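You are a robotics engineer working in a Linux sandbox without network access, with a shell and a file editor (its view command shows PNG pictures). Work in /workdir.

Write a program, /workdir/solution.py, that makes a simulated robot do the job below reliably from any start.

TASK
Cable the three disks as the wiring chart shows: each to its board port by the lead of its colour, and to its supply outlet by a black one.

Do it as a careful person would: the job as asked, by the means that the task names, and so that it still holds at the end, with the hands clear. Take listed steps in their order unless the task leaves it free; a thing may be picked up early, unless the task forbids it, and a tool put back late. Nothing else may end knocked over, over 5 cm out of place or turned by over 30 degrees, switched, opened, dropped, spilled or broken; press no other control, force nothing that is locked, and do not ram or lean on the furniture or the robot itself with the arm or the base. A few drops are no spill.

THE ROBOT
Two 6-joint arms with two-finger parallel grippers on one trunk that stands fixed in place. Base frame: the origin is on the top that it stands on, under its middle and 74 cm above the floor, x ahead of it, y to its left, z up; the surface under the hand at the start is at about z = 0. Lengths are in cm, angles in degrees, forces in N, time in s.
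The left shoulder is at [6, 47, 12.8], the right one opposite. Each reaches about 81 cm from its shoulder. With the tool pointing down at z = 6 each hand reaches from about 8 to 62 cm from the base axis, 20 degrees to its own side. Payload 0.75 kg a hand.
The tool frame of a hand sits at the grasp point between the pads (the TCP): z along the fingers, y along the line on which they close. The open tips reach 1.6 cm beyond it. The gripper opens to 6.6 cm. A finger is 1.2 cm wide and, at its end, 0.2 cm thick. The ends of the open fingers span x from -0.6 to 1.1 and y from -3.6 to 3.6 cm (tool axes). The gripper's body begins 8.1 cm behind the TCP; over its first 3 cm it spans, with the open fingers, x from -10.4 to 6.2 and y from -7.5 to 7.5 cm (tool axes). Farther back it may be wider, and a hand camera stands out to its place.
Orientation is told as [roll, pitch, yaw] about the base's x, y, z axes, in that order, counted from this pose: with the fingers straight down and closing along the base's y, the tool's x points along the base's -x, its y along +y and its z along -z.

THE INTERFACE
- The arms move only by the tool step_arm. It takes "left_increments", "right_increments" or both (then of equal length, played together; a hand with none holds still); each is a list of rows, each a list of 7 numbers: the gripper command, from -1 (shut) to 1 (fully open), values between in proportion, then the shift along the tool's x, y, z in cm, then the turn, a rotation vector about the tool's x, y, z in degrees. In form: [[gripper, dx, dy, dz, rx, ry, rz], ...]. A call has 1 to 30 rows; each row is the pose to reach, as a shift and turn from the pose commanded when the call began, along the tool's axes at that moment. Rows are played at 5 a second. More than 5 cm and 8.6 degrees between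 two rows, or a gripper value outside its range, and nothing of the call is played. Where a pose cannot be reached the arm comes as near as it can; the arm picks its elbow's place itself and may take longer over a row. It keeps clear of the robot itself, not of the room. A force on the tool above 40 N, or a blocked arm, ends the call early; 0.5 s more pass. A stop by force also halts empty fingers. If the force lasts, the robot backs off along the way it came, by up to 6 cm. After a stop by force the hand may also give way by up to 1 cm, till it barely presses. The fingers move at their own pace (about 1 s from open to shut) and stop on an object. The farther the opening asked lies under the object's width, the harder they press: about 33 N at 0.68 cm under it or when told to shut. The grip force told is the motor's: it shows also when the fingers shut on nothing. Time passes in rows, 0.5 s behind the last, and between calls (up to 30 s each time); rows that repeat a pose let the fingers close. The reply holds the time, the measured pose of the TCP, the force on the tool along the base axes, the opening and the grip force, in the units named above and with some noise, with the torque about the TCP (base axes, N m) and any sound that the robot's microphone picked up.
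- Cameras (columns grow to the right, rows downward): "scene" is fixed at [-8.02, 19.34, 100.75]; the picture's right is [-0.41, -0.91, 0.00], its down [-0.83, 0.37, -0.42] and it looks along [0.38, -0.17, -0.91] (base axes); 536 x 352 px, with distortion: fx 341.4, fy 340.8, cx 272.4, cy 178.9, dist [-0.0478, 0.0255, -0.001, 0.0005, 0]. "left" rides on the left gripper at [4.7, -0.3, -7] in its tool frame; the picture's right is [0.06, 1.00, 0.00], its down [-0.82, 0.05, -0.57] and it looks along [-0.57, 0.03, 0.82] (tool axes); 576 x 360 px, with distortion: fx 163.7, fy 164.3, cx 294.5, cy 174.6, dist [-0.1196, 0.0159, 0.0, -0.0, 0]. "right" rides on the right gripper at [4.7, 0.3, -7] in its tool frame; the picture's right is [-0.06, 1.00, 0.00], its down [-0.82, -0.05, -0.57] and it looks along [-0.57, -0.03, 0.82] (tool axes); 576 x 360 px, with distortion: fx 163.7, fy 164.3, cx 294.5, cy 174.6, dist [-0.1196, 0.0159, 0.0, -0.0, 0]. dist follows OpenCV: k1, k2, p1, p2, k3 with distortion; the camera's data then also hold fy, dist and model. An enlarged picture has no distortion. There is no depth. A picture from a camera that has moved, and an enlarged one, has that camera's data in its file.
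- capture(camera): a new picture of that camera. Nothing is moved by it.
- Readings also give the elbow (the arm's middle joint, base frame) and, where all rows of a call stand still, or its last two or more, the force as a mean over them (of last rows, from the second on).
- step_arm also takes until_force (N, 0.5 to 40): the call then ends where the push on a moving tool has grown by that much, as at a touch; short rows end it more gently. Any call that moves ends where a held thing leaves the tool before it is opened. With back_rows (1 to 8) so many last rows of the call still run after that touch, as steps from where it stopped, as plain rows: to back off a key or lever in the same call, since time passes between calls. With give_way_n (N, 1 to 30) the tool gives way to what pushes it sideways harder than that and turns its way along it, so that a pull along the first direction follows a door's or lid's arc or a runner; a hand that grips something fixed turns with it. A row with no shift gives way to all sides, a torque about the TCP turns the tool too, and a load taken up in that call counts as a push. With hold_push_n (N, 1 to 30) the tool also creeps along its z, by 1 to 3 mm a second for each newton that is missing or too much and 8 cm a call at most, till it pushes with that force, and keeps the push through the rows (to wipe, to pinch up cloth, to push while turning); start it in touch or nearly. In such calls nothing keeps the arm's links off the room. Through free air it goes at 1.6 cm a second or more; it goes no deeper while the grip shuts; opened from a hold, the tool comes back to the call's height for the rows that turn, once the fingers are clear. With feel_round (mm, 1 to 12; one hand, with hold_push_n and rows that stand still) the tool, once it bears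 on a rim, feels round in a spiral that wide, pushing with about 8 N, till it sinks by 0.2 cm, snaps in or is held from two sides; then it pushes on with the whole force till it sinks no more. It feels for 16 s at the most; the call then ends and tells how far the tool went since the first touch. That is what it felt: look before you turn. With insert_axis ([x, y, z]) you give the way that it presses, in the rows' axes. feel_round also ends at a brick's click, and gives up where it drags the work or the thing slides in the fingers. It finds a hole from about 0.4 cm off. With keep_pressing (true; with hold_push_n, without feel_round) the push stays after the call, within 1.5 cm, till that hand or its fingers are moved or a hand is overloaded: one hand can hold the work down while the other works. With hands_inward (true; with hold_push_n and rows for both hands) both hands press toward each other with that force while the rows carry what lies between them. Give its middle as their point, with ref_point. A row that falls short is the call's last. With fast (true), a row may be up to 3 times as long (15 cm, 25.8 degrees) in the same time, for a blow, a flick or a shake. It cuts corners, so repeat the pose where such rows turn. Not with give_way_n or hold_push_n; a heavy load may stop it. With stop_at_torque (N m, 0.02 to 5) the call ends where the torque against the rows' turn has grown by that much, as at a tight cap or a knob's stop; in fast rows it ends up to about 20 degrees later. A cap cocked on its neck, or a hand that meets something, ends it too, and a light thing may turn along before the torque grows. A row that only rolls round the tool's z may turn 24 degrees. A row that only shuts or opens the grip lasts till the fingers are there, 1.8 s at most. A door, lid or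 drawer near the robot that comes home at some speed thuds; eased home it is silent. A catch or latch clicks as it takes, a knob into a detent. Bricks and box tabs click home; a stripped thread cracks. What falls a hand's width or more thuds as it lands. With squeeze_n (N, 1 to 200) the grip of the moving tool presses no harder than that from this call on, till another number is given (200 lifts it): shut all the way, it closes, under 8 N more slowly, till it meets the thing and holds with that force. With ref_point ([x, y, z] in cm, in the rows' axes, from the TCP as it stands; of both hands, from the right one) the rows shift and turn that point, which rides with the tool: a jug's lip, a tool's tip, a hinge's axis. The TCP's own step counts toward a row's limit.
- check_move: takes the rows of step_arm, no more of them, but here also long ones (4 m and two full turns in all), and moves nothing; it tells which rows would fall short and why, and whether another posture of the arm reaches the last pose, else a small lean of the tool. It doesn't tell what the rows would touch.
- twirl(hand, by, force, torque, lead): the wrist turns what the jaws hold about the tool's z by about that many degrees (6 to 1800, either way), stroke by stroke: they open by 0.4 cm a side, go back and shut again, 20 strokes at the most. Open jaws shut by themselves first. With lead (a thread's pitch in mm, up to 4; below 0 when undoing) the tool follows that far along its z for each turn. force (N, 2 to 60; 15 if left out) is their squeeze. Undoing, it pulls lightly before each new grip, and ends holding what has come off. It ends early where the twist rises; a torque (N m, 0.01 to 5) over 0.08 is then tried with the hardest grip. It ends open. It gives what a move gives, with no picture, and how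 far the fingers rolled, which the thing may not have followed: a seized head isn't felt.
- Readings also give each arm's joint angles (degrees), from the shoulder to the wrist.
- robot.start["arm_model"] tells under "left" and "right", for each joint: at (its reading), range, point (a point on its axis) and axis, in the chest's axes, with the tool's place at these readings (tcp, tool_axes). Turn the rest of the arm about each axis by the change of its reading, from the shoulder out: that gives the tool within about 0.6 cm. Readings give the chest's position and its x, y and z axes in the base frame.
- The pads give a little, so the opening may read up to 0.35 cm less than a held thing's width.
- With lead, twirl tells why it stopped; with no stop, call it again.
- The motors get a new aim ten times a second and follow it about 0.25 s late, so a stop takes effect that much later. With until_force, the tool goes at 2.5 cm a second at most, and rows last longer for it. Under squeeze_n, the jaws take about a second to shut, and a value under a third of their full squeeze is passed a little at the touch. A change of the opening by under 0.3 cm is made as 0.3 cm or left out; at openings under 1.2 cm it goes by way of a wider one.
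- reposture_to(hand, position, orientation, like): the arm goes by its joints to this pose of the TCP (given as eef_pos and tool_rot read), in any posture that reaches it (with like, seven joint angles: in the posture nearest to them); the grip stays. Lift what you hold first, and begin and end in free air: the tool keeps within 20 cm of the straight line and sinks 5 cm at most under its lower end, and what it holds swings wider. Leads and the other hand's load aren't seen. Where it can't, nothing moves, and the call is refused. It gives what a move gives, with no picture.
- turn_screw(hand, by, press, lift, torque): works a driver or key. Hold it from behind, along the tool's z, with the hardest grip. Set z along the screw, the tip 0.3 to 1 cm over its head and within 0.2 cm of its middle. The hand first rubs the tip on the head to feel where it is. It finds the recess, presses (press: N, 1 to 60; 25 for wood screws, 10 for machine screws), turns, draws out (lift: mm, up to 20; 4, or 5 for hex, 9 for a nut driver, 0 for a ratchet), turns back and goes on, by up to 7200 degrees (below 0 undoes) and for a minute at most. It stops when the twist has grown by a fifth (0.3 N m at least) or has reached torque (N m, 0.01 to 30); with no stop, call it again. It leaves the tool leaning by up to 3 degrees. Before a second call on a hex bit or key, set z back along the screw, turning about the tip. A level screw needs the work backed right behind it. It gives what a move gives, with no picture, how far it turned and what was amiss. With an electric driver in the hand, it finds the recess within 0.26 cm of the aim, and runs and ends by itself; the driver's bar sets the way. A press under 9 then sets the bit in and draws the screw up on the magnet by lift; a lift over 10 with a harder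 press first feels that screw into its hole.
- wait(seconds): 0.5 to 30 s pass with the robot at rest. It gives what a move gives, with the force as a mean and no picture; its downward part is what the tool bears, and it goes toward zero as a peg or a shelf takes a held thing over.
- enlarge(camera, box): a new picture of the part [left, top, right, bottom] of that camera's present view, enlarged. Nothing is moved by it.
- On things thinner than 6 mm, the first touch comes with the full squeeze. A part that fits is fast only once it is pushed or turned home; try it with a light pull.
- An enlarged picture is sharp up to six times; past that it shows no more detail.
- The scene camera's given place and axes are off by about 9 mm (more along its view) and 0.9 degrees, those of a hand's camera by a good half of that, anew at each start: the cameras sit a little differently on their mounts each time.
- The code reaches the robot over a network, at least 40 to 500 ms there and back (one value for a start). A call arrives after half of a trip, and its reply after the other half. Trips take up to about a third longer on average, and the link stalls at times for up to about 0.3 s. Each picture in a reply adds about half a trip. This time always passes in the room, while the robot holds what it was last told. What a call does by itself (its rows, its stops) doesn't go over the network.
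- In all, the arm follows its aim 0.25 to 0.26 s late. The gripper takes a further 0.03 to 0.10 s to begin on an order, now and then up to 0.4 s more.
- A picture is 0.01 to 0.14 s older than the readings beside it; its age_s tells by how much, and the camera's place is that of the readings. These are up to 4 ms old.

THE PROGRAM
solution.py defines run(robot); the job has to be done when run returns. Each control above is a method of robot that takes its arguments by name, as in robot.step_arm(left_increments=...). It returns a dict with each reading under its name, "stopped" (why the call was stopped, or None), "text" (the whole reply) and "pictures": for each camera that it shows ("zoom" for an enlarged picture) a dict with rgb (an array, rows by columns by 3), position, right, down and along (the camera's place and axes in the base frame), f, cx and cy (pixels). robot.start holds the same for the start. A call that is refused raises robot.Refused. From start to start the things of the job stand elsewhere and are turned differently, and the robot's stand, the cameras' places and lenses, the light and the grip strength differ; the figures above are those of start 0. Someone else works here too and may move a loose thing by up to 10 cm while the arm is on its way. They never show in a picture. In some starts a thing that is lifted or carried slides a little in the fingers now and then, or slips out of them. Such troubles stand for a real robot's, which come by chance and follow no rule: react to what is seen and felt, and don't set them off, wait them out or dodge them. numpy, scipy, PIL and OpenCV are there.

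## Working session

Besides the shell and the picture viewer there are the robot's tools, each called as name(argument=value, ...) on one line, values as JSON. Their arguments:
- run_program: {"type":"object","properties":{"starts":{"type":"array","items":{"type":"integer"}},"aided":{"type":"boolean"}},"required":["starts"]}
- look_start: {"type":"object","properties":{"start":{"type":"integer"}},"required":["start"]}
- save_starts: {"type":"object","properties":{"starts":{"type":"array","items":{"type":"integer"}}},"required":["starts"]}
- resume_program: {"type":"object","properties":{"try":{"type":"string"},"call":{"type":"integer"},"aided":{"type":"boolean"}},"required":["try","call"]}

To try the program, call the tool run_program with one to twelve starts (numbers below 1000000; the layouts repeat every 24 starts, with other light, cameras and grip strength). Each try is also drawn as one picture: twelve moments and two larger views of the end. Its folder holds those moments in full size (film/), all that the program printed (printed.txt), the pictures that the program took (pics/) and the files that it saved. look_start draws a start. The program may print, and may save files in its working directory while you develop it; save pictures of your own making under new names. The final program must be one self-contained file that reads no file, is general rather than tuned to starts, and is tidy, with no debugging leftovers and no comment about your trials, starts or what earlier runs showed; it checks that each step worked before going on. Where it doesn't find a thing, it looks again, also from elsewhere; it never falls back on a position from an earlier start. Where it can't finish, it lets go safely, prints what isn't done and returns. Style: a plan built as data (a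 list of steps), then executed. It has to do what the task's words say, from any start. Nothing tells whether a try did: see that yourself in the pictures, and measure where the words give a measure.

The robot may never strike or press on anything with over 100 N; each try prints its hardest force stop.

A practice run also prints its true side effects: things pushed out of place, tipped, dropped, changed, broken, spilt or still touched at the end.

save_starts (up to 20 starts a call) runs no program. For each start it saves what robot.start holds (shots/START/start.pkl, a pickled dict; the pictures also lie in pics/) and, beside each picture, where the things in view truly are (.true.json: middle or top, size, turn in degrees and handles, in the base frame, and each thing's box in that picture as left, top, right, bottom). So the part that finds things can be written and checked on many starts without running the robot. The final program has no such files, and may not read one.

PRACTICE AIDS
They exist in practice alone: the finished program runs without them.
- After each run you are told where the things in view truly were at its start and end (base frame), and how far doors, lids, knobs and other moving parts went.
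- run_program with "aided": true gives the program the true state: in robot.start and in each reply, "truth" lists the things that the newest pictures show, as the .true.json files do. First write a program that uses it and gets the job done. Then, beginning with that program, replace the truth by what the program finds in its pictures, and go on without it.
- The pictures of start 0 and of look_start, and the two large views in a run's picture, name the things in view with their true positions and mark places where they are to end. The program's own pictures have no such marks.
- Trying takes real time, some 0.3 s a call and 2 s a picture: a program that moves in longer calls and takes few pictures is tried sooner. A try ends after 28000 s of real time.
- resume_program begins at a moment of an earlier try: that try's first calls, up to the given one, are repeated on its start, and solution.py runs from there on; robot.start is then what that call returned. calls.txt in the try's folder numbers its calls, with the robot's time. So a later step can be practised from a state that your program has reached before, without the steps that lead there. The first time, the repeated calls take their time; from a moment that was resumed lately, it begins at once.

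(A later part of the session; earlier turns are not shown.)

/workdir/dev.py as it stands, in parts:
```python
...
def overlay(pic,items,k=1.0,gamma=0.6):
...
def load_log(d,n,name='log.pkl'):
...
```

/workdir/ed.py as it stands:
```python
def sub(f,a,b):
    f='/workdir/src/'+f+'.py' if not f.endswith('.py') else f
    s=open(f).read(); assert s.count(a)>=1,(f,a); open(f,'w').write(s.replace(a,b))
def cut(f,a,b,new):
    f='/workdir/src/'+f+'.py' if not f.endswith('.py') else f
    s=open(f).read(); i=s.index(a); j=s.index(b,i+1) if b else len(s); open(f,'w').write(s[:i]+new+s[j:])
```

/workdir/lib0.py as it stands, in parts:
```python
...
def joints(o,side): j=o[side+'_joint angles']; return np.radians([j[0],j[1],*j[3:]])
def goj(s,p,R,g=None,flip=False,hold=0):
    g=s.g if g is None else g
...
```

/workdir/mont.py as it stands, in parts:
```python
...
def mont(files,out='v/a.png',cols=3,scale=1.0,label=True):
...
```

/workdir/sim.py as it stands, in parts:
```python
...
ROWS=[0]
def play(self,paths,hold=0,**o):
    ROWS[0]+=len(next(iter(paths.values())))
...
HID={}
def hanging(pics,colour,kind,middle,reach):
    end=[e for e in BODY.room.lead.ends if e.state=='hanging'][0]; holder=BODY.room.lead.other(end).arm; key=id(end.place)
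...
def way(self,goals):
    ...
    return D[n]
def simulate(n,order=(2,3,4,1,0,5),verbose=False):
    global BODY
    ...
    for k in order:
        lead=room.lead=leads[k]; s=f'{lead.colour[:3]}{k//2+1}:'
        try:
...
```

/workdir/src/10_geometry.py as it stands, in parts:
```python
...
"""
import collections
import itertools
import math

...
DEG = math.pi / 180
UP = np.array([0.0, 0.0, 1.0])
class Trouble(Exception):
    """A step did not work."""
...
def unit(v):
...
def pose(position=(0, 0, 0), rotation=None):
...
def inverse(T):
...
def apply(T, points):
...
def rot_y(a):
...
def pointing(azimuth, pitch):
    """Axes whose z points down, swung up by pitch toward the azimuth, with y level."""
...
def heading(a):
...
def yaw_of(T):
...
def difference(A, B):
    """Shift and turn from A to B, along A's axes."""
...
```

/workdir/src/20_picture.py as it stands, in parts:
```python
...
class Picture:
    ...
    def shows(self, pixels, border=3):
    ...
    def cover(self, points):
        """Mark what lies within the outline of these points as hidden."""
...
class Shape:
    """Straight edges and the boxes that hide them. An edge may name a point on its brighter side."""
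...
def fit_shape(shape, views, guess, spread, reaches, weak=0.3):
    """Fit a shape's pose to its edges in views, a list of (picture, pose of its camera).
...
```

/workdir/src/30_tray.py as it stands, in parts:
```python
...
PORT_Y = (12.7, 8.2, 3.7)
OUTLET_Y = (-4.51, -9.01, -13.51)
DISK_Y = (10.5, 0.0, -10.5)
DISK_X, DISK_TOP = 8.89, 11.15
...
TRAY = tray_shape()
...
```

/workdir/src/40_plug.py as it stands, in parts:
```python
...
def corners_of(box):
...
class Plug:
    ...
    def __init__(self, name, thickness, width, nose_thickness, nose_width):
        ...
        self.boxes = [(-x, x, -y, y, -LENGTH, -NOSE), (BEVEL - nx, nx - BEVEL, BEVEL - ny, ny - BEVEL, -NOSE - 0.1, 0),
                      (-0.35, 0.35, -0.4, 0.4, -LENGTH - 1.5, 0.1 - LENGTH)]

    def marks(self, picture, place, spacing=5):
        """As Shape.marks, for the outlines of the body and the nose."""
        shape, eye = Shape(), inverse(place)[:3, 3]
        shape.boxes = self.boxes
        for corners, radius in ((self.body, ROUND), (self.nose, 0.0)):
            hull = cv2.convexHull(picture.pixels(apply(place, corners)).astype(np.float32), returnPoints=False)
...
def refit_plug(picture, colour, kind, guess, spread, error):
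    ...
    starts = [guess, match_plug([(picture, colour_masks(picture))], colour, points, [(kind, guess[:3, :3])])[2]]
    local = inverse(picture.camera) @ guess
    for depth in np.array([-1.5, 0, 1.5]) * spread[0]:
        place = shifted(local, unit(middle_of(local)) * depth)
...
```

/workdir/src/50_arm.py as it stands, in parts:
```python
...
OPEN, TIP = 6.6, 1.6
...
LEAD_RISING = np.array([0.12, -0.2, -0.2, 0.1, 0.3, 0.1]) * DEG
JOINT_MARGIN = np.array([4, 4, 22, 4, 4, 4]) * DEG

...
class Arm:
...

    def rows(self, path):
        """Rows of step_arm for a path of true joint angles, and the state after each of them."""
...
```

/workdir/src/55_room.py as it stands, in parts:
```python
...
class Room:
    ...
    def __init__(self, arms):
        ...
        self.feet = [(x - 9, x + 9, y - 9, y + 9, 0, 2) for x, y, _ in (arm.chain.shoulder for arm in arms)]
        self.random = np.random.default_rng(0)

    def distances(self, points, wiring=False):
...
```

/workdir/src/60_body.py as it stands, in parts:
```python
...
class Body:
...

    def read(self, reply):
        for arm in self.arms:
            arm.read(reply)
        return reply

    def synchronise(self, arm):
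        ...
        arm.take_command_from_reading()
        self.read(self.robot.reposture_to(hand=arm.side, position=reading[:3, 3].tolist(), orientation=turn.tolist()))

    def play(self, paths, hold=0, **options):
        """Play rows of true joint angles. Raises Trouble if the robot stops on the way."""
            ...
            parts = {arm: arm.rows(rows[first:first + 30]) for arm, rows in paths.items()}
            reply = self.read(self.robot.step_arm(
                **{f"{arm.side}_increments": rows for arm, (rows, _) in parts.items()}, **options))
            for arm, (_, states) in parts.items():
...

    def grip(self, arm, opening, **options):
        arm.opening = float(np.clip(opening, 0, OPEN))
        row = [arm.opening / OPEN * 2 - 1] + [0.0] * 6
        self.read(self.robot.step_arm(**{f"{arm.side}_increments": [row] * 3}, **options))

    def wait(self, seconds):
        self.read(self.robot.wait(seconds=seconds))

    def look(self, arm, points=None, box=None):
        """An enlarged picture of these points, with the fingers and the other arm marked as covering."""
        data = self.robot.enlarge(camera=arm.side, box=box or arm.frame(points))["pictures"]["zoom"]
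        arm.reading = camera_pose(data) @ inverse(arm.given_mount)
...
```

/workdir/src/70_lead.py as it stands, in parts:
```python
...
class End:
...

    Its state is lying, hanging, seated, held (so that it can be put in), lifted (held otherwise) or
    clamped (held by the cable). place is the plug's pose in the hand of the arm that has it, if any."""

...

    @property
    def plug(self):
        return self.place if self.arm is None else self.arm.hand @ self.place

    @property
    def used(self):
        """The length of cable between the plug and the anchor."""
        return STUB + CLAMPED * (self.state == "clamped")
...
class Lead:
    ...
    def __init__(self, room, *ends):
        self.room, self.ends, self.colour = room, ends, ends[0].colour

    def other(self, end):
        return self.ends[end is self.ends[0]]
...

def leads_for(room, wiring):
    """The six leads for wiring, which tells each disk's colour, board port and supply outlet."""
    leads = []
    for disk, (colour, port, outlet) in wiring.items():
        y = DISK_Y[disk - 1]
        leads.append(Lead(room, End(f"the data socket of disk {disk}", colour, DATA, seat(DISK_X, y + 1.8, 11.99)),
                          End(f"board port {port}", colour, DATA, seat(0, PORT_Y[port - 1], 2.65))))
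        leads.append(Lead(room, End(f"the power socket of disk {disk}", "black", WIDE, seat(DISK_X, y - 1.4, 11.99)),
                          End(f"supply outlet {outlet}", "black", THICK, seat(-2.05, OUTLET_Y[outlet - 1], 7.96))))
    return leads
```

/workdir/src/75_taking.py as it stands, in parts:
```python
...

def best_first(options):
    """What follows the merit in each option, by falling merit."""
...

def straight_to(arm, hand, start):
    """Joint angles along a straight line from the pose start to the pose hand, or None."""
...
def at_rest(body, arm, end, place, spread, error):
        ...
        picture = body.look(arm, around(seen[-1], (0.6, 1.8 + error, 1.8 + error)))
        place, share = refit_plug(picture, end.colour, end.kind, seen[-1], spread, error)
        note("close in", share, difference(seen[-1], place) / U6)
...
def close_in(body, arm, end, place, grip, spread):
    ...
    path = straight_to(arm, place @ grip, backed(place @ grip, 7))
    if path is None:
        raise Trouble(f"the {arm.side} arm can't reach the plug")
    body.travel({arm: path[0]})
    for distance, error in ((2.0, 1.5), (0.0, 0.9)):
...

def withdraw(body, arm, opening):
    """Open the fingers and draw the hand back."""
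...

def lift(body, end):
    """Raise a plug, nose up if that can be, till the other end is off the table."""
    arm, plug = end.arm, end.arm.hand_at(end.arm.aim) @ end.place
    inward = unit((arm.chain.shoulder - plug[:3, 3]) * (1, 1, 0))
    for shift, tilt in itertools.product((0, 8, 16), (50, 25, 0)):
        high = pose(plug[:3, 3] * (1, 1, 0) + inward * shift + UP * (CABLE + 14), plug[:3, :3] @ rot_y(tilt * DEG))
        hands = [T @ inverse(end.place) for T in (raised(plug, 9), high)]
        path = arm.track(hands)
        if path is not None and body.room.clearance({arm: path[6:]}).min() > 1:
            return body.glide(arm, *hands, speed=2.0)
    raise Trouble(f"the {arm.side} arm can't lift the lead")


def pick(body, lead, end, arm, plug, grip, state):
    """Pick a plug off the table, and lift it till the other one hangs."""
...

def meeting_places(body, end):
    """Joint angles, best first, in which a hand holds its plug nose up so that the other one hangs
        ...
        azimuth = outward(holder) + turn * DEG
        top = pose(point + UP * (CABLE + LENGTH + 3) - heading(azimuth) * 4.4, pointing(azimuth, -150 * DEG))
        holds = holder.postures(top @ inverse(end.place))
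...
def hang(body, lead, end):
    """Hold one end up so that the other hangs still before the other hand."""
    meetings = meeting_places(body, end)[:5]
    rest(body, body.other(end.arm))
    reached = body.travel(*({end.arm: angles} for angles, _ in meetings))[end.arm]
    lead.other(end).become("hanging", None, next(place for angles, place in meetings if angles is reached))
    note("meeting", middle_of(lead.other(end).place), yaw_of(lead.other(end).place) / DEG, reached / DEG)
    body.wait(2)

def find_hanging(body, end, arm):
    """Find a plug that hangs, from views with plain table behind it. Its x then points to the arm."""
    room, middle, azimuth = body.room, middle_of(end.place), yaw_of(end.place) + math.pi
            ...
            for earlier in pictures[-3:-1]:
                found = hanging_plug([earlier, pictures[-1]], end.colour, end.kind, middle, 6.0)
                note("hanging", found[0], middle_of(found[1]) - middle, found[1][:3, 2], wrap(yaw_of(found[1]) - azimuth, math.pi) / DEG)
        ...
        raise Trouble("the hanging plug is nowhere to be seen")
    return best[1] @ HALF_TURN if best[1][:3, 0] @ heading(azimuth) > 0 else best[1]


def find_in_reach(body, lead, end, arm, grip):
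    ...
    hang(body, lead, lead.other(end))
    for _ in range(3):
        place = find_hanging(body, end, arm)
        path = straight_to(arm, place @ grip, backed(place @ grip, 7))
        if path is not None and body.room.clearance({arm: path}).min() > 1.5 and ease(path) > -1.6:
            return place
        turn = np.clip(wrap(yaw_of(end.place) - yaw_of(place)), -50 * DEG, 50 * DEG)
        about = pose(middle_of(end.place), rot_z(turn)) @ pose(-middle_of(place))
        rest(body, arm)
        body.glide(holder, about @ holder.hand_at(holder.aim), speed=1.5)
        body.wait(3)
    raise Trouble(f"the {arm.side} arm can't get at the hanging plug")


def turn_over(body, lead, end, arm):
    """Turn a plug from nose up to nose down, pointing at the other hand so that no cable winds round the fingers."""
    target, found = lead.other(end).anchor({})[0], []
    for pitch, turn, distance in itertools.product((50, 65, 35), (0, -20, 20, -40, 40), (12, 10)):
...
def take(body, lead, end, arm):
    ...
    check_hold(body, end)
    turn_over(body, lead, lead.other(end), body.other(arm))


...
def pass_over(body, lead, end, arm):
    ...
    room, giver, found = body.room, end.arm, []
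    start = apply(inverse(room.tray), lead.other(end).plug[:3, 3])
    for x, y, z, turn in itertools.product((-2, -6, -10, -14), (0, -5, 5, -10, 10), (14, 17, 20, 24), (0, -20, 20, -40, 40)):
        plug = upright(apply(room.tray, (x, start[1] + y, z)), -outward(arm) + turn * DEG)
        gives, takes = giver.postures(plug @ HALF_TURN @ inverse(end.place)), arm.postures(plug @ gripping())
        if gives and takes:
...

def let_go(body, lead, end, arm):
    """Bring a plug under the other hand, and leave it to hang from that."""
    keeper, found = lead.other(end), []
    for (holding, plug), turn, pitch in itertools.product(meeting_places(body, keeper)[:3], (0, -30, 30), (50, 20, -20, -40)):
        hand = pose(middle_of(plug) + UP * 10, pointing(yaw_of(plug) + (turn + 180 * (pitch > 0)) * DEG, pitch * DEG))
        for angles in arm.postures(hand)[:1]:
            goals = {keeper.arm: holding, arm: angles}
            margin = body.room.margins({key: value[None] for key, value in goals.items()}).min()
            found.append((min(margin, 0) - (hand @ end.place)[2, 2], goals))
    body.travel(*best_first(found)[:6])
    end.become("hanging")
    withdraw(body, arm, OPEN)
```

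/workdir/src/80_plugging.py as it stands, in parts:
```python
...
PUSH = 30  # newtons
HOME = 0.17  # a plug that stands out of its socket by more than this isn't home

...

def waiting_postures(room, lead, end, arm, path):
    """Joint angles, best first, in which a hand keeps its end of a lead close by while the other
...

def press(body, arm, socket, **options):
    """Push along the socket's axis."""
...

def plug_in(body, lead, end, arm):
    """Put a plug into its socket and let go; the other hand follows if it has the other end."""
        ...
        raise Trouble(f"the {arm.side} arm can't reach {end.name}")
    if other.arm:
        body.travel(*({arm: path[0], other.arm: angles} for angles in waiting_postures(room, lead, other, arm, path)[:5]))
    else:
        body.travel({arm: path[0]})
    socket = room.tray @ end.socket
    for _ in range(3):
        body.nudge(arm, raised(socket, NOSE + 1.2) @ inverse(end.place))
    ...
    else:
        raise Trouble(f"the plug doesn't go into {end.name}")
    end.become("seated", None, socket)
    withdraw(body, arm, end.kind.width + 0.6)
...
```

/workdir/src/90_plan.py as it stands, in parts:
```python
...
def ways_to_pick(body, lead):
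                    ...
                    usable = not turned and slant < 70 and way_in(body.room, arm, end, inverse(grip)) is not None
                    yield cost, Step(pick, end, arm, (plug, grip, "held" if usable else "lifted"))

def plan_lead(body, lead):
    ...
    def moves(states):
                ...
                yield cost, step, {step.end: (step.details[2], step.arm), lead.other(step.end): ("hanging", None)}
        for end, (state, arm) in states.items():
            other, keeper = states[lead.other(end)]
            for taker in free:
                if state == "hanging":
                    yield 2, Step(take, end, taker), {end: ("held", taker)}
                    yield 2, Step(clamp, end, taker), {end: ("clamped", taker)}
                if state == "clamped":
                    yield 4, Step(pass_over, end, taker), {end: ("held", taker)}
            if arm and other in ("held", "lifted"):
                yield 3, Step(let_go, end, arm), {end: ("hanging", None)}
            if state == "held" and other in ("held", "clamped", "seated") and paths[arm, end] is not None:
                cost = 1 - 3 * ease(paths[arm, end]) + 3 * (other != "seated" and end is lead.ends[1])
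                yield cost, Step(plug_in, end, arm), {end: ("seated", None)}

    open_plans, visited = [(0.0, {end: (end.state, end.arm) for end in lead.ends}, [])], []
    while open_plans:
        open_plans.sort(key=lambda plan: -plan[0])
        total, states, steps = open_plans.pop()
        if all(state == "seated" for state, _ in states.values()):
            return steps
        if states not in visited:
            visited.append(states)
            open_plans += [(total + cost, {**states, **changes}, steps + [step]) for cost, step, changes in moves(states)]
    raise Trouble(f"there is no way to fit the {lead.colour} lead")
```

View /workdir/v/a.png

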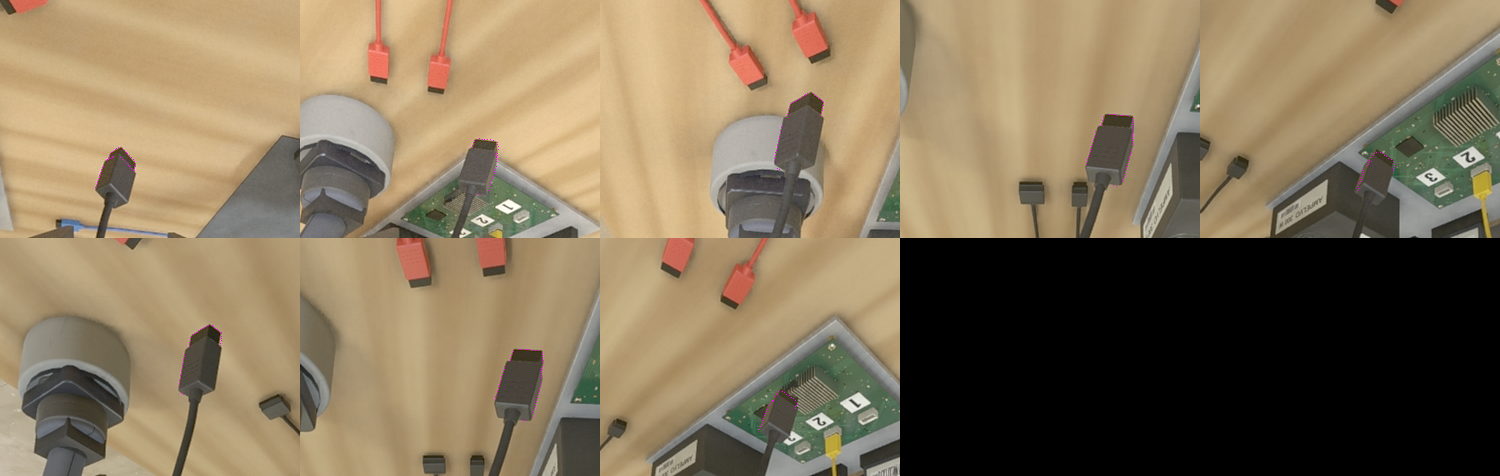

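```bash
cd /workdir && python3 - <<'E'
from ed import *
sub('50_arm','JOINT_MARGIN =','STIFFNESS = np.array([150, 250, 350, 70, 100, 20]) * 100  # of the joints, in N cm per radian\nJOINT_MARGIN =')
sub('50_arm','''    def rows(self, path):''','''    def bearing(self, angles, point, force):
        """The joint angles to aim at, so that the hand stays at angles while it presses at a point of its frame."""
        moves = [apply(self.hand_at(angles + step), point) - apply(self.hand_at(angles), point) for step in 1e-4 * np.eye(6)]
        return angles + np.array(moves) @ force / 1e-4 / STIFFNESS

    def rows(self, path):''')
sub('40_plug','''    def marks(self, picture, place, spacing=5):
        """As Shape.marks, for the outlines of the body and the nose."""''','''        self.outlines = [(self.body, ROUND), (self.nose, 0.0)]

    def sunk(self):
        """This kind with its nose out of sight in a socket."""
        kind = copy.copy(self)
        kind.outlines, kind.boxes = self.outlines[:1], self.boxes[::2]
        return kind

    def marks(self, picture, place, spacing=5):
        """As Shape.marks, for the outlines of the body and the nose."""''')
sub('40_plug',"0.1 - LENGTH)]\n\n        self.outlines","0.1 - LENGTH)]\n        self.outlines")
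sub('40_plug',"in ((self.body, ROUND), (self.nose, 0.0)):","in self.outlines:")
sub('10_geometry',"import collections\n","import collections\nimport copy\n")
sub('75_taking',"end.colour, end.kind, middle, 6.0)","end.colour, end.kind, end.place, 6.0)")
sub('75_taking',"""    return best[1] @ HALF_TURN if best[1][:3, 0] @ heading(azimuth) > 0 else best[1]
""","    return best[1]\n")
sub('75_taking',"UP * (CABLE + LENGTH + 3)","UP * (CABLE + LENGTH + 2)")
sub('75_taking',"from views with plain table behind it. Its x then points to the arm.","from views with plain table behind it.")
cut('80_plugging','def press(','def plug_in','''def line_up(body, arm, end):
    """Bring a plug's nose just over its socket. Returns the pose that it will have when home."""
    socket = body.room.tray @ end.socket
    body.nudge(arm, raised(socket, NOSE + 1.2) @ inverse(end.place))
    check_hold(body, end)
    socket = sight_socket(body, arm, end, end.plug)
    for height in (0.55, 0.4, 0.3, 0.3, 0.3):
        body.nudge(arm, raised(socket, NOSE + height) @ inverse(end.place))
        note("err", difference(socket, end.plug) / U6)
        if np.linalg.norm(difference(socket, end.plug)[:2]) < 0.09:
            break
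    return socket


def press(body, arm, end, angles, force):
    """Keep the hand at these joint angles while it pushes its plug down with a force."""
    goal = arm.bearing(angles, end.place[:3, 3], -UP * force)
    body.play(timed({arm: [arm.aim, goal]}, 0.5), hold=2)


def standing_out(body, arm, end, socket):
    """By how much a plug stands out of its socket; infinite if it isn't seen there."""
    picture, kind = body.look(arm, around(socket, (0.6, 3.2, 3.2))), end.kind.sunk()
    covered = picture.covered.copy()
    picture.cover(apply(socket, corners_of((-0.6, 0.6, -kind.width / 2 - 0.1, kind.width / 2 + 0.1, -LENGTH - 1, -NOSE - 0.25))))
    tray, seen = fit_shape(TRAY, [(picture, picture.camera)], socket @ inverse(end.socket),
                           np.array([0.2] * 3 + [0.1 * DEG] * 3), (12, 9, 7, 5, 3, 2))
    picture.covered, socket = covered, tray @ end.socket
    place, share = max((fit_plug(kind, [picture], raised(socket, out), SEATED_SPREAD, 0.2) for out in (0.05, 0.4, 0.8)),
                       key=lambda fit: fit[1])
    d = difference(socket, place)
    picture.e.update(place=place, tray=tray, kind=end.kind.name, socket=end.socket)
    note("stands out", share, seen, d / U6)
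    return -d[2] if share > 0.4 and d[2] < 0.3 else math.inf


''')
sub('80_plugging',"HOME = 0.17","SEATED_SPREAD = (0.03, 0.08, 0.4, 3 * DEG, 3 * DEG, 1 * DEG)\nHOME = 0.2")
cut('80_plugging','''    socket = room.tray @ end.socket
    for _ in range(3):''','''    else:
        raise Trouble(f"the plug doesn't go''','''    for _ in range(3):
        socket = line_up(body, arm, end)
        above, height = arm.hand_at(arm.aim), -difference(socket, end.plug)[2]
        entered, home = (arm.postures(raised(above, out - height), slack=0.3)[0] for out in (0.45, 0.05))
        for angles, force in ((entered, 4), (entered, 10), (home, 20), (home, 31), (home, 2)):
            try:
                press(body, arm, end, angles, force)
            except Trouble as e:
                print(e)
            note("push", force, difference(socket, end.plug) / U6, arm.force)
        if standing_out(body, arm, end, socket) < HOME:
            break
        press(body, arm, end, entered, -15)
        note("pull", difference(socket, end.plug) / U6, arm.force)
        body.glide(arm, raised(above, 1), speed=1.0)
''')
E
sed -i "s/^G\['press'\].*/G['press']=lambda body,arm,end,angles,force: body.play({arm:[angles]})/" sim.py
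sed -i "s/def hanging(pics,colour,kind,middle,reach)/def hanging(pics,colour,kind,guess,reach)/" sim.py
cat > t8.py <<'E'
from dev import *
import dev
o,body,pics=load_log('runs/022_start0',0); leads=leads_for(body.room,{1:('red',1,1),2:('yellow',2,2),3:('blue',3,3)})
dev.note=lambda *a:print(*a); dev.U6=np.r_[1,1,1,DEG,DEG,DEG]; ims=[]
for d,n,L in (('runs/022_start0',0,((17,2,0),(20,2,0),(23,2,1),(36,3,0),(39,3,0),(42,3,0))),('runs/022_start5',5,((17,2,0),(20,2,1))),('runs/021_start0',0,((18,2,0),))):
  o,body,pics=load_log(d,n)
  for i,k,e in L:
    p=pics[i]; body.look=lambda *a:p; end=leads[k].ends[e]; body.left.cover_fingers
    p.covered[:]=0; a=getattr(body,p.side); a.width=p.e['width']; a.cover_fingers(p)
    print(i,standing_out(body,None,end,pics[i-1].e.get('tray',body.room.tray)@end.socket))
    ims.append(overlay(p,[(end.kind.sunk(),inverse(p.camera)@p.e['place']),(TRAY,inverse(p.camera)@p.e['tray'])]))
mont(ims,cols=3)
E
python3 t8.py
```

```text
stands out 0.75 0.83 [-0.    0.   -0.33  0.05  0.17  0.02]
17 0.3255162710104411
stands out 0.625 0.4111111111111111 [-0.01 -0.06 -0.52 -0.53  0.02 -0.03]
20 0.5154691803849722
stands out 0.967741935483871 0.48372093023255813 [ 0.   -0.01  0.1  -0.12  1.38 -0.02]
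23 -0.09886004290437267
stands out 0.9615384615384616 0.7655502392344498 [-0.    0.   -0.56  0.61  0.76 -0.07]
36 0.5576429437725476
stands out 0.7755102040816326 0.7342342342342343 [-0.    0.03 -0.44 -0.65  1.75  0.02]
39 0.4356834515076464
stands out 0.5777777777777777 0.7227272727272728 [-0.01 -0.03 -0.55  0.48  1.16 -0.06]
42 0.5510458038497354
stands out 1.0 0.8530805687203792 [-0.   -0.01  0.    1.56 -0.07 -0.05]
17 -0.001715465847192732
stands out 0.9523809523809523 0.5310880829015544 [-0.    0.01  0.1  -0.27  0.44 -0.01]
20 -0.10470679002950334
stands out 1.0 0.7475247524752475 [-0.   -0.01 -0.08  0.35  0.47 -0.01]
18 0.07763891201928885
```

View /workdir/v/a.png

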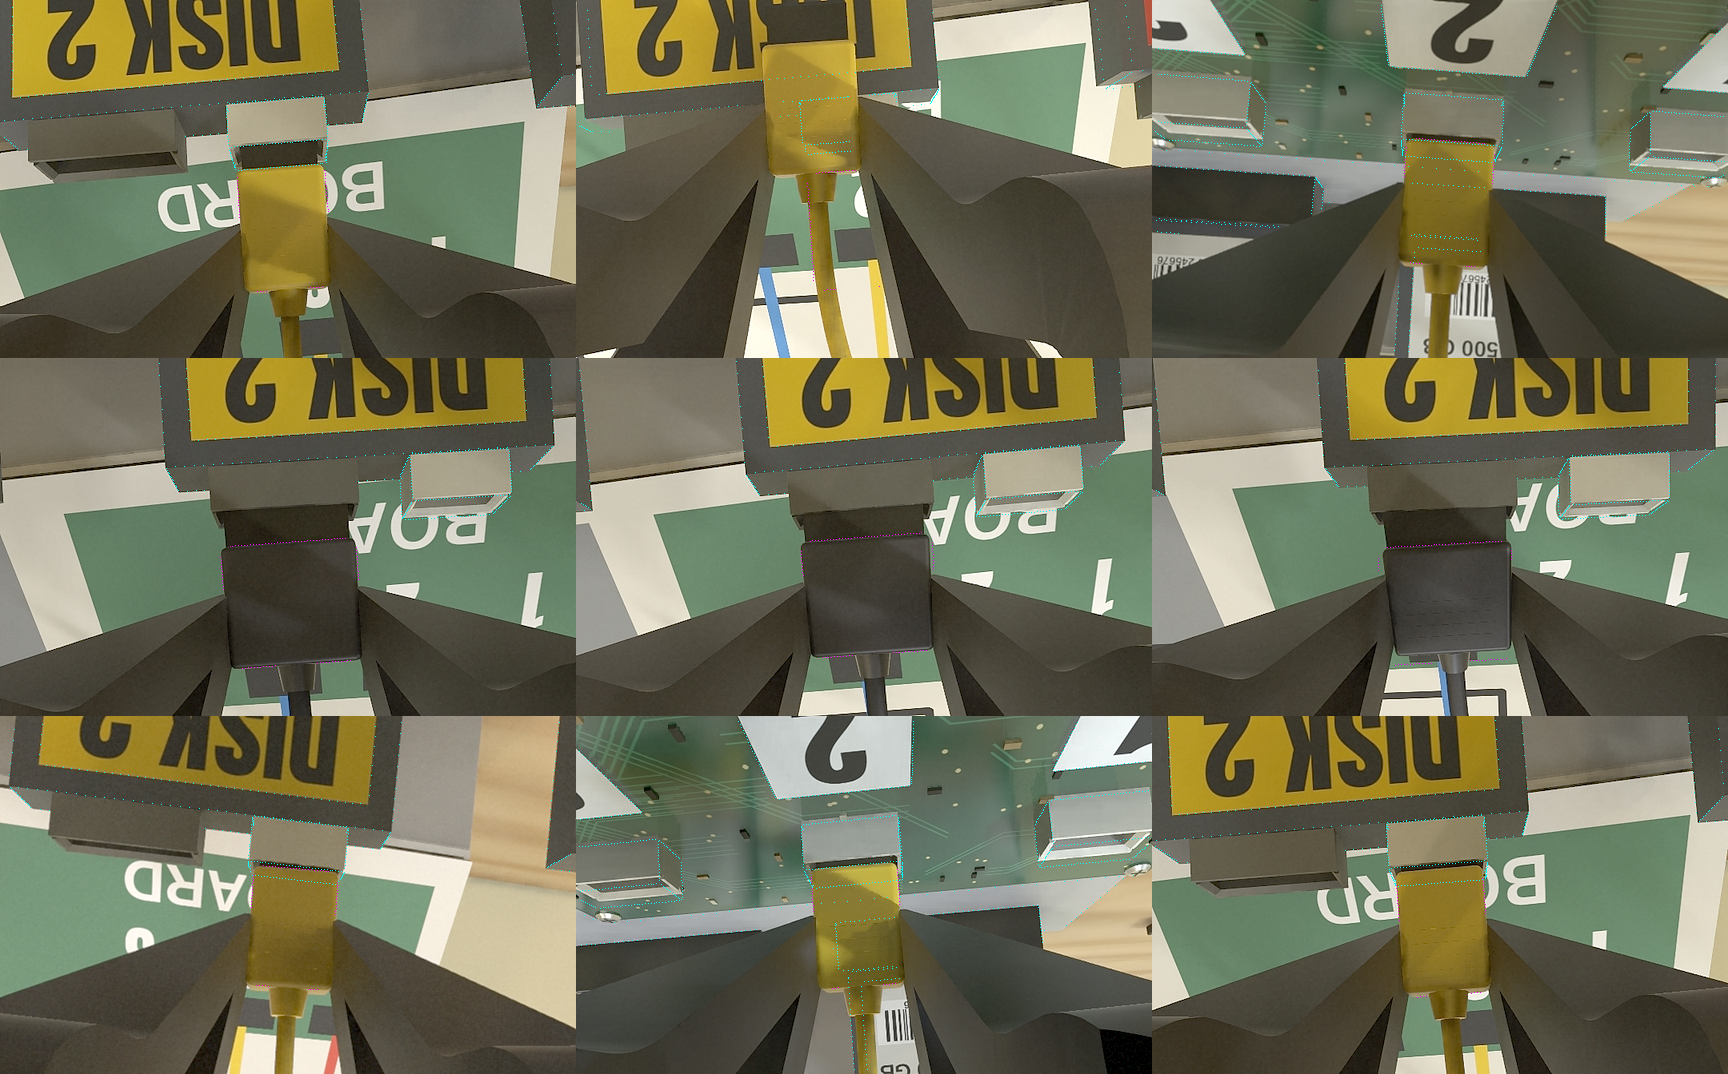

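```bash
cd /workdir && python3 - <<'E'
from ed import *
# ---- room: ranking with doubt
sub('55_room','''        self.random = np.random.default_rng(0)
''','''        self.random, self.doubt = np.random.default_rng(0), 0

    def best_first(self, options):
        """What follows the merit in each option, by falling merit. Doubt after troubles mixes them a little."""
        return [option[1] for option in sorted(options, key=lambda option: self.random.normal(-option[0], 0.3 * self.doubt))]
''')
cut('75_taking','def best_first','def straight_to','')
for f in ('75_taking','80_plugging'):
    s=open(f'src/{f}.py').read().replace('best_first(','room.best_first(').replace('for angles in room.best_first(found)[0]','for angles in body.room.best_first(found)[0]'); open(f'src/{f}.py','w').write(s)
# ---- body: refusals
sub('60_body','''    def read(self, reply):
        for arm in self.arms:
            arm.read(reply)
        return reply
''','''    def call(self, control, **arguments):
        """Use one of the robot's controls, and take in the readings of its reply."""
        try:
            reply = getattr(self.robot, control)(**arguments)
        except self.robot.Refused as refusal:
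            raise Trouble(f"{control} was refused: {refusal}") from refusal
        if "left_eef_pos" in reply:
            for arm in self.arms:
                arm.read(reply)
        return reply
''')
sub('60_body','self.read(self.robot.reposture_to(hand=arm.side, position=reading[:3, 3].tolist(), orientation=turn.tolist()))','self.call("reposture_to", hand=arm.side, position=reading[:3, 3].tolist(), orientation=turn.tolist())')
sub('60_body','''self.read(self.robot.step_arm(
                **{f"{arm.side}_increments": rows for arm, (rows, _) in parts.items()}, **options))''','''self.call("step_arm", **{f"{arm.side}_increments": rows for arm, (rows, _) in parts.items()})''')
sub('60_body','hold=0, **options):','hold=0):')
sub('60_body','opening, **options):','opening):')
sub('60_body','self.read(self.robot.step_arm(**{f"{arm.side}_increments": [row] * 3}, **options))','self.call("step_arm", **{f"{arm.side}_increments": [row] * 3})')
sub('60_body','self.read(self.robot.wait(seconds=seconds))','self.call("wait", seconds=seconds)')
sub('60_body','self.robot.enlarge(camera','self.call("enlarge", camera')
# ---- plug refit: pitch starts
sub('40_plug','''    local = inverse(picture.camera) @ guess
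''','''    starts += [guess @ MIDDLE @ pose(rotation=rot_y(pitch * DEG)) @ inverse(MIDDLE) for pitch in (-3, 3) * spread[4] / DEG]
    local = inverse(picture.camera) @ guess
''')
sub('40_plug','rot_y(pitch * DEG)) @ inverse(MIDDLE) for pitch in (-3, 3) * spread[4] / DEG]','rot_y(k * spread[4])) @ inverse(MIDDLE) for k in (-3, 3)]')
# ---- leads
sub('70_lead','''    Its state is lying, hanging, seated, held (so that it can be put in), lifted (held otherwise) or
    clamped (held by the cable). place is the plug's pose in the hand of the arm that has it, if any."""''',
'''    Its state is lying, hanging, seated, held (so that it can be put in), lifted (held otherwise),
    clamped (held by the cable) or loose (free while the other end is seated). place is the plug's
    pose: in the hand of the arm that has it, if there is one."""''')
sub('70_lead','''    @property
    def used''','''    @property
    def looks(self):
        """The plug's shape as it shows."""
        return self.kind.sunk() if self.state == "seated" else self.kind

    @property
    def used''')
# ---- taking
sub('75_taking','refit_plug(picture, end.colour, end.kind, seen[-1]','refit_plug(picture, end.colour, end.looks, seen[-1]')
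cut('75_taking','def lift(','def pick(','''def lift(body, end):
    """Raise a plug straight up, as far as that goes, till the other end is off the table."""
    arm, plug = end.arm, end.arm.hand_at(end.arm.aim) @ end.place
    inward = unit((arm.chain.shoulder - plug[:3, 3]) * (1, 1, 0))
    for height, shift, tilt in itertools.product((40, 32, 24, 16, 10), (0, 8, -8, 16), (50, 25, 0)):
        high = pose(plug[:3, 3] + inward * shift * height / 40 + UP * height, plug[:3, :3] @ rot_y(tilt * height / 40 * DEG))
        hands = [T @ inverse(end.place) for T in (raised(plug, 7), high)]
        path = arm.track(hands)
        if path is not None and body.room.clearance({arm: path[5:]}).min() > 1:
            return body.glide(arm, *hands, speed=2.0)
    raise Trouble(f"the {arm.side} arm can't lift the lead")


''')
sub('75_taking','''def meeting_places(''','''def dangling(body, end):
    """Joint angles, best first, in which a hand points down over the table, high enough for its lead to hang."""
    room, arm, found = body.room, end.arm, []
    for x, y, turn in itertools.product((-17, -21, -25), (6, 12, 18, 24), (0, -30, 30)):
        point = np.array([apply(room.tray, (x, 0, 0))[0], -arm.chain.sign * y, CABLE + 8])
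        for angles in arm.postures(pose(point, pointing(turn * DEG - outward(arm), 8 * DEG)))[:1]:
            margin = min(room.distances(point * (1, 1, 0.2), True) - 6, point[0] - TABLE_EDGE - 10, 2)
            found.append((margin + ease(angles) - np.abs(angles - arm.aim).sum() / 2, angles))
    return room.best_first(found)[:5]


def meeting_places(''')
sub('75_taking','''    meetings = meeting_places(body, end)[:5]
    rest(body, body.other(end.arm))
''','''    rest(body, body.other(end.arm))
    if end.plug[2, 2] < -0.5:
        body.travel(*({end.arm: angles} for angles in dangling(body, end)))
    meetings = meeting_places(body, end)[:5]
''')
s=open('src/75_taking.py').read().replace("    turn_over(body, lead, lead.other(end), body.other(arm))\n",""); open('src/75_taking.py','w').write(s)
sub('75_taking','''    start = apply(inverse(room.tray), lead.other(end).plug[:3, 3])
    for x, y, z, turn in itertools.product((-2, -6, -10, -14), (0, -5, 5, -10, 10), (14, 17, 20, 24), (0, -20, 20, -40, 40)):
        plug = upright(apply(room.tray, (x, start[1] + y, z)), -outward(arm) + turn * DEG)
''','''    other = lead.other(end)
    xs, zs = ((-2, -6, -10), (14, 17, 20, 24)) if other.state == "seated" else ((-17, -22), (26, 30))
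    for x, y, z, turn in itertools.product(xs, (0, -5, 5, -10, 10), zs, (0, -20, 20, -40, 40)):
        plug = upright(apply(room.tray, (x, other.socket[1, 3] + y, z)), -outward(arm) + turn * DEG)
''')
cut('75_taking','def let_go',None,'''def let_go(body, lead, end, arm):
    """Let go of one end, so that it hangs from the other hand or from the other end's socket."""
    keeper, hand = lead.other(end), arm.hand_at(arm.aim)
    if keeper.arm:
        choices = []
        for angles in dangling(body, keeper):
            beside = backed(pose(keeper.anchor({keeper.arm: angles})[0], hand[:3, :3]), 12)
            choices += [{keeper.arm: angles, arm: posture} for posture in arm.postures(beside)[:1]]
        body.travel(*choices)
    end.become("hanging" if keeper.arm else "loose")
    withdraw(body, arm, OPEN if keeper.arm else end.kind.width + 1.5)
    rest(body, arm)


''')
# ---- plugging
sub('80_plugging','''    if other.arm:
        body.travel(*(''','''    if other.arm:
        for each in lead.ends:
            if each.plug[2, 2] > 0.3:
                turn_over(body, lead, each, each.arm)
        path = way_in(room, arm, end, end.place)
        body.travel(*(''')
s=open('src/80_plugging.py').read().rstrip()+'''


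def unplug(body, lead, end, arm):
    """Pull a plug out of its socket again, so that the other end hangs from it."""
    rest(body, body.other(arm))
    arm.opening = end.kind.width + 1.0
    place = close_in(body, arm, end, end.place, gripping(), SEATED_SPREAD + np.array([0.3, 0.3, 0, 0, 0, 0]))
    if abs(arm.width - end.kind.width + 0.12) > 0.3:
        raise Trouble(f"the {arm.side} hand has missed the plug")
    end.become("held", arm, inverse(arm.hand) @ place)
    lead.other(end).become("hanging")
    draw_out(body, arm, end, place)
    body.glide(arm, raised(arm.hand_at(arm.aim), 10))
    check_hold(body, end)


'''
s=s.replace('''def standing_out(''','''def draw_out(body, arm, end, socket):
    """Pull a plug up, harder and harder, till it is clear of its socket."""
    out = -difference(socket, end.plug)[2]
    angles = arm.postures(raised(arm.hand_at(arm.aim), max(NOSE + 0.5 - out, 0.5)), slack=0)[0]
    for force in (2, 10, 18, 26, 32):
        press(body, arm, end, angles, -force)
        note("pull", force, difference(socket, end.plug) / U6, arm.force)
        if -difference(socket, end.plug)[2] > NOSE + 0.1:
            return
    raise Trouble(f"the plug doesn't come out of {end.name}")


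def standing_out(''').replace('''        press(body, arm, end, entered, -15)
        note("pull", difference(socket, end.plug) / U6, arm.force)
        body.glide(arm, raised(above, 1), speed=1.0)
''','''        draw_out(body, arm, end, socket)
''')
open('src/80_plugging.py','w').write(s)
# ---- plan
cut('90_plan','''        for end, (state, arm) in states.items():''','''    open_plans, visited''','''        for end, (state, arm) in states.items():
            other = states[lead.other(end)][0]
            for taker in free:
                if state == "hanging" and other != "clamped":
                    yield 2, Step(take, end, taker), {end: ("held", taker)}
                    yield 2, Step(clamp, end, taker), {end: ("clamped", taker)}
                if state == "clamped":
                    yield 4, Step(pass_over, end, taker), {end: ("held", taker)}
                if state == "seated" and other == "loose" and paths[taker, end] is not None:
                    yield (2 - 3 * ease(paths[taker, end]), Step(unplug, end, taker),
                           {end: ("held", taker), lead.other(end): ("hanging", None)})
            if arm and other in ("held", "lifted"):
                yield 3, Step(let_go, end, arm), {end: ("hanging", None)}
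            if arm and other == "seated":
                yield 12, Step(let_go, end, arm), {end: ("loose", None)}
            if state == "held" and other in ("held", "clamped", "seated") and paths[arm, end] is not None:
                cost = 1 - 3 * ease(paths[arm, end]) + 6 * (other != "seated" and end is lead.ends[1])
                yield cost, Step(plug_in, end, arm), {end: ("seated", None)}

''')
sub('90_plan','''            open_plans += [(total + cost, {**states, **changes}, steps + [step]) for cost, step, changes in moves(states)]
''','''            open_plans += [(total + cost + 0.7 * lead.failures[step[:3]], {**states, **changes}, steps + [step])
                           for cost, step, changes in moves(states)]
''')
sub('90_plan','''yield cost, Step(pick''','''yield cost + body.room.random.normal(0, 0.2 * body.room.doubt), Step(pick''')
sub('70_lead','''room, ends, ends[0].colour
''','''room, ends, ends[0].colour
        self.failures = collections.Counter()
''')
E
cat > src/95_job.py <<'E'
# ---------------------------------------------------------------- the job

TRIES = 8
# Disks and kinds of lead, in the order in which standing cables are least in the hands' way.
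ORDER = ((2, "data"), (2, "power"), (3, "data"), (1, "power"), (1, "data"), (3, "power"))


def attempt(action, *arguments):
    """Tells whether an action went through without trouble."""
    try:
        action(*arguments)
    except Trouble as trouble:
        print(f"{action.__name__}: {trouble}")
        return False
    return True


def free_hand(body, arm):
    """Open a hand that has nothing to hold, and take it out of the way."""
    if arm.opening < OPEN:
        attempt(withdraw, body, arm, max(arm.opening, arm.width + 1.0))
    attempt(rest, body, arm)


def take_stock(body, lead):
    """Find out what the hands still hold after a trouble."""
    body.wait(1)
    for end in lead.ends:
        if end.arm and not any(attempt(check_hold, body, end) for _ in range(2)):
            end.become("hanging")
        elif end.state == "held" and not well_held(body.room, end):
            end.state = "lifted"
    for end in lead.ends:
        other = lead.other(end)
        if not (end.arm or end.state == "seated"):
            end.become("hanging" if other.arm else "loose" if other.state == "seated" else "lying")
    for arm in body.arms:
        if all(end.arm is not arm for end in lead.ends):
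            free_hand(body, arm)


def put_down(body, lead):
    """Lay down whatever the hands hold of a lead."""
    for end in lead.ends:
        arm = end.arm
        if arm and lead.other(end).state != "hanging":
            attempt(let_go, body, lead, end, arm)
        elif arm and attempt(body.travel, *({arm: angles} for angles in dangling(body, end))):
            attempt(body.glide, arm, raised(arm.hand_at(arm.aim), 6 - arm.hand[2, 3]))
        if end.arm:
            end.become("lying")
            free_hand(body, arm)


def fit_lead(body, lead):
    """Get both ends of a lead into their sockets, planning anew after each trouble."""
    room, step = body.room, None
    room.lead = lead
    for room.doubt in range(TRIES):
        try:
            if room.doubt and all(end.state == "lying" for end in lead.ends):
                scan_table(body, lead.colour, (0, 35, -35)[(room.doubt - 1) % 3])
            for step in plan_lead(body, lead):
                note(step.action.__name__.upper(), step.arm.side, step.end.name, len(LOG)); TAG[0] = step.action.__name__
                step.action(body, lead, step.end, step.arm, *step.details)
            break
        except Trouble as trouble:
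            print(f"{lead.name}: {trouble}")
            if step:
                lead.failures[step[:3]] += 1
            take_stock(body, lead)
    put_down(body, lead)
    room.lead, room.doubt = None, 0
E
python3 - <<'E'
from ed import *
cut('70_lead','def leads_for',None,'''def leads_for(room, wiring):
    """The leads, by disk and kind, for wiring, which tells each disk's colour, board port and supply outlet."""
    leads = {}
    for disk, (colour, port, outlet) in wiring.items():
        y = DISK_Y[disk - 1]
        leads[disk, "data"] = Lead(room, End(f"the data socket of disk {disk}", colour, DATA, seat(DISK_X, y + 1.8, 11.99)),
                                   End(f"board port {port}", colour, DATA, seat(0, PORT_Y[port - 1], 2.65)))
        leads[disk, "power"] = Lead(room, End(f"the power socket of disk {disk}", "black", WIDE, seat(DISK_X, y - 1.4, 11.99)),
                                    End(f"supply outlet {outlet}", "black", THICK, seat(-2.05, OUTLET_Y[outlet - 1], 7.96)))
    return leads


''')
sub('70_lead','        self.failures =','        self.name = f"the {self.colour} lead from {ends[0].name} to {ends[1].name}"\n        self.failures =')
sub('80_plugging','def waiting_postures','''def well_held(room, end):
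    """Whether a plug sits in the fingers so that it can be pushed home."""
    tip = apply(inverse(end.place), (0, 0, TIP))
    slant = math.atan2(end.place[0, 2], end.place[2, 2])
    return abs(tip[0]) < 0.75 and -LENGTH < tip[2] < -NOSE - 0.5 and 30 * DEG < slant < 72 * DEG


def waiting_postures''')
sub('80_plugging','def well_held(room, end)','def well_held(end)')
sub('95_job','not well_held(body.room, end)','not well_held(end)')
sub('80_plugging','''    check_hold(body, end)
    socket = sight_socket''','''    check_hold(body, end)
    if not well_held(end):
        raise Trouble("the plug has slid in the fingers")
    socket = sight_socket''')
sub('80_plugging','''    if path is None:
        raise Trouble(f"the {arm.side} arm can't reach {end.name}")''','''    if path is None:
        end.state = "lifted"
        raise Trouble(f"the {arm.side} arm can't reach {end.name}")''')
sub('90_plan','''f"there is no way to fit the {lead.colour} lead"''','''"there is no way to fit it"''')
s=open('sim.py').read()
s=s.replace("order=(2,3,4,1,0,5)","order=ORDER").replace("s=f'{lead.colour[:3]}{k//2+1}:'","s=f'{lead.colour[:3]}{k[0]}:'").replace("def play(self,paths,hold=0,**o)","def play(self,paths,hold=0)")
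open('sim.py','w').write(s)
E
cat > x6.py <<'E'
def run(robot):
  body=begin(robot); L,R=body.arms
  try:
    TAG[0]='chart'; wiring=study_chart(body); note(wiring,body.room.chart[:3,3],body.room.tray[:3,3],yaw_of(body.room.tray)/DEG)
    TAG[0]='scan'; scan_table(body); note([(p.colour[:3]+p.kind.name[0],round(p.score,2),middle_of(p.place)[:2].round().tolist()) for p in body.plugs])
    leads=leads_for(body.room,wiring)
    for k in ORDER:
        fit_lead(body,leads[k]); dump(body)
        TAG[0]='end'
        if watch(body,R,apply(body.room.tray,(2,0,10)),20*DEG,45*DEG,38): body.look(R,tray_points(body.room.tray)+UP*4)
        rest(body,R)
        if any(e.state!='seated' for e in leads[k].ends): break
    print('STATES',[e.state for l in leads.values() for e in l.ends])
  except Trouble as e: print('TROUBLE',e)
  finally: dump(body)
E
export OMP_NUM_THREADS=1; (python3 sim.py "(16,9,21)" v > /tmp/a.txt 2>&1 &  python3 sim.py "(5,8,11)" v; wait; cat /tmp/a.txt)
```

```text
5 [23.01 -6.41] 39s rows 1917
   yel2: pick-l0 take-r1 plug-l0 plug-r1
   bla2: pick-r0 clam-l1[6s] plug-r0 pass-r1 plug-r1
   blu3: pick-l1 take-r0 plug-r0 plug-l1
   bla1: pick-r1 take-l0[8s] plug-l0 plug-r1
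   red1: pick-l0 take-r1 plug-l0 plug-r1
   bla3: !!there is no way to fit it @plan_lead
8 [27.61 -5.89] 22s rows 1814
   yel2: pick-l0 take-r1 plug-l0 plug-r1
   bla2: pick-r0 clam-l1 plug-r0 pass-r1 plug-r1
   blu3: pick-l1 take-r0 plug-r0 plug-l1
   bla1: pick-r1 take-l0 plug-l0 plug-r1
   red1: pick-l0 take-r1 plug-l0 plug-r1
   bla3: !!there is no way to fit it @plan_lead
11 [28.49 -0.32] 30s rows 1959
   yel2: pick-l0 take-r1 plug-l0 plug-r1
   bla2: pick-r1 take-l0 plug-l0 plug-r1
   blu3: pick-l1 take-r0 plug-r0 plug-l1
   bla1: pick-r1 take-l0 plug-l0 plug-r1
   red1: pick-l0 clam-r1[5s] plug-l0 pass-l1 plug-l1
   bla3: !!there is no way to fit it @plan_lead
16 [ 28.24 -26.62] 22s rows 1879
   yel2: pick-l1 take-r0 let_-l1 clam-l1 plug-r0 pass-r1 plug-r1
   bla2: pick-r0 clam-l1 plug-r0 pass-r1 plug-r1
   blu3: !!there is no way to fit it @plan_lead
   bla1: pick-r0 clam-l1 plug-r0 pass-r1 plug-r1
   red1: pick-r0 clam-l1 plug-r0 pass-r1 plug-r1
   bla3: !!there is no way to fit it @plan_lead
9 [29.4 -0.8] 25s rows 1866
   yel2: pick-l0 take-r1 plug-l0 plug-r1
   bla2: pick-r1 take-l0 plug-l0 plug-r1
   blu3: pick-l1 take-r0 plug-r0 plug-l1
   bla1: pick-r1 take-l0 plug-l0 plug-r1
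   red1: pick-l0 take-r1 plug-l0[6s] plug-r1
   bla3: !!there is no way to fit it @plan_lead
21 [26.35 -6.33] 31s rows 1972
   yel2: pick-l0 take-r1 plug-l0 plug-r1
   bla2: pick-r0 clam-l1 plug-r0 pass-r1 plug-r1
   blu3: pick-l1 take-r0 plug-r0 plug-l1
   bla1: pick-r1 take-l0[4s] plug-l0 plug-r1
   red1: pick-l0 take-r1 plug-l0 plug-r1
   bla3: !!there is no way to fit it @plan_lead
```

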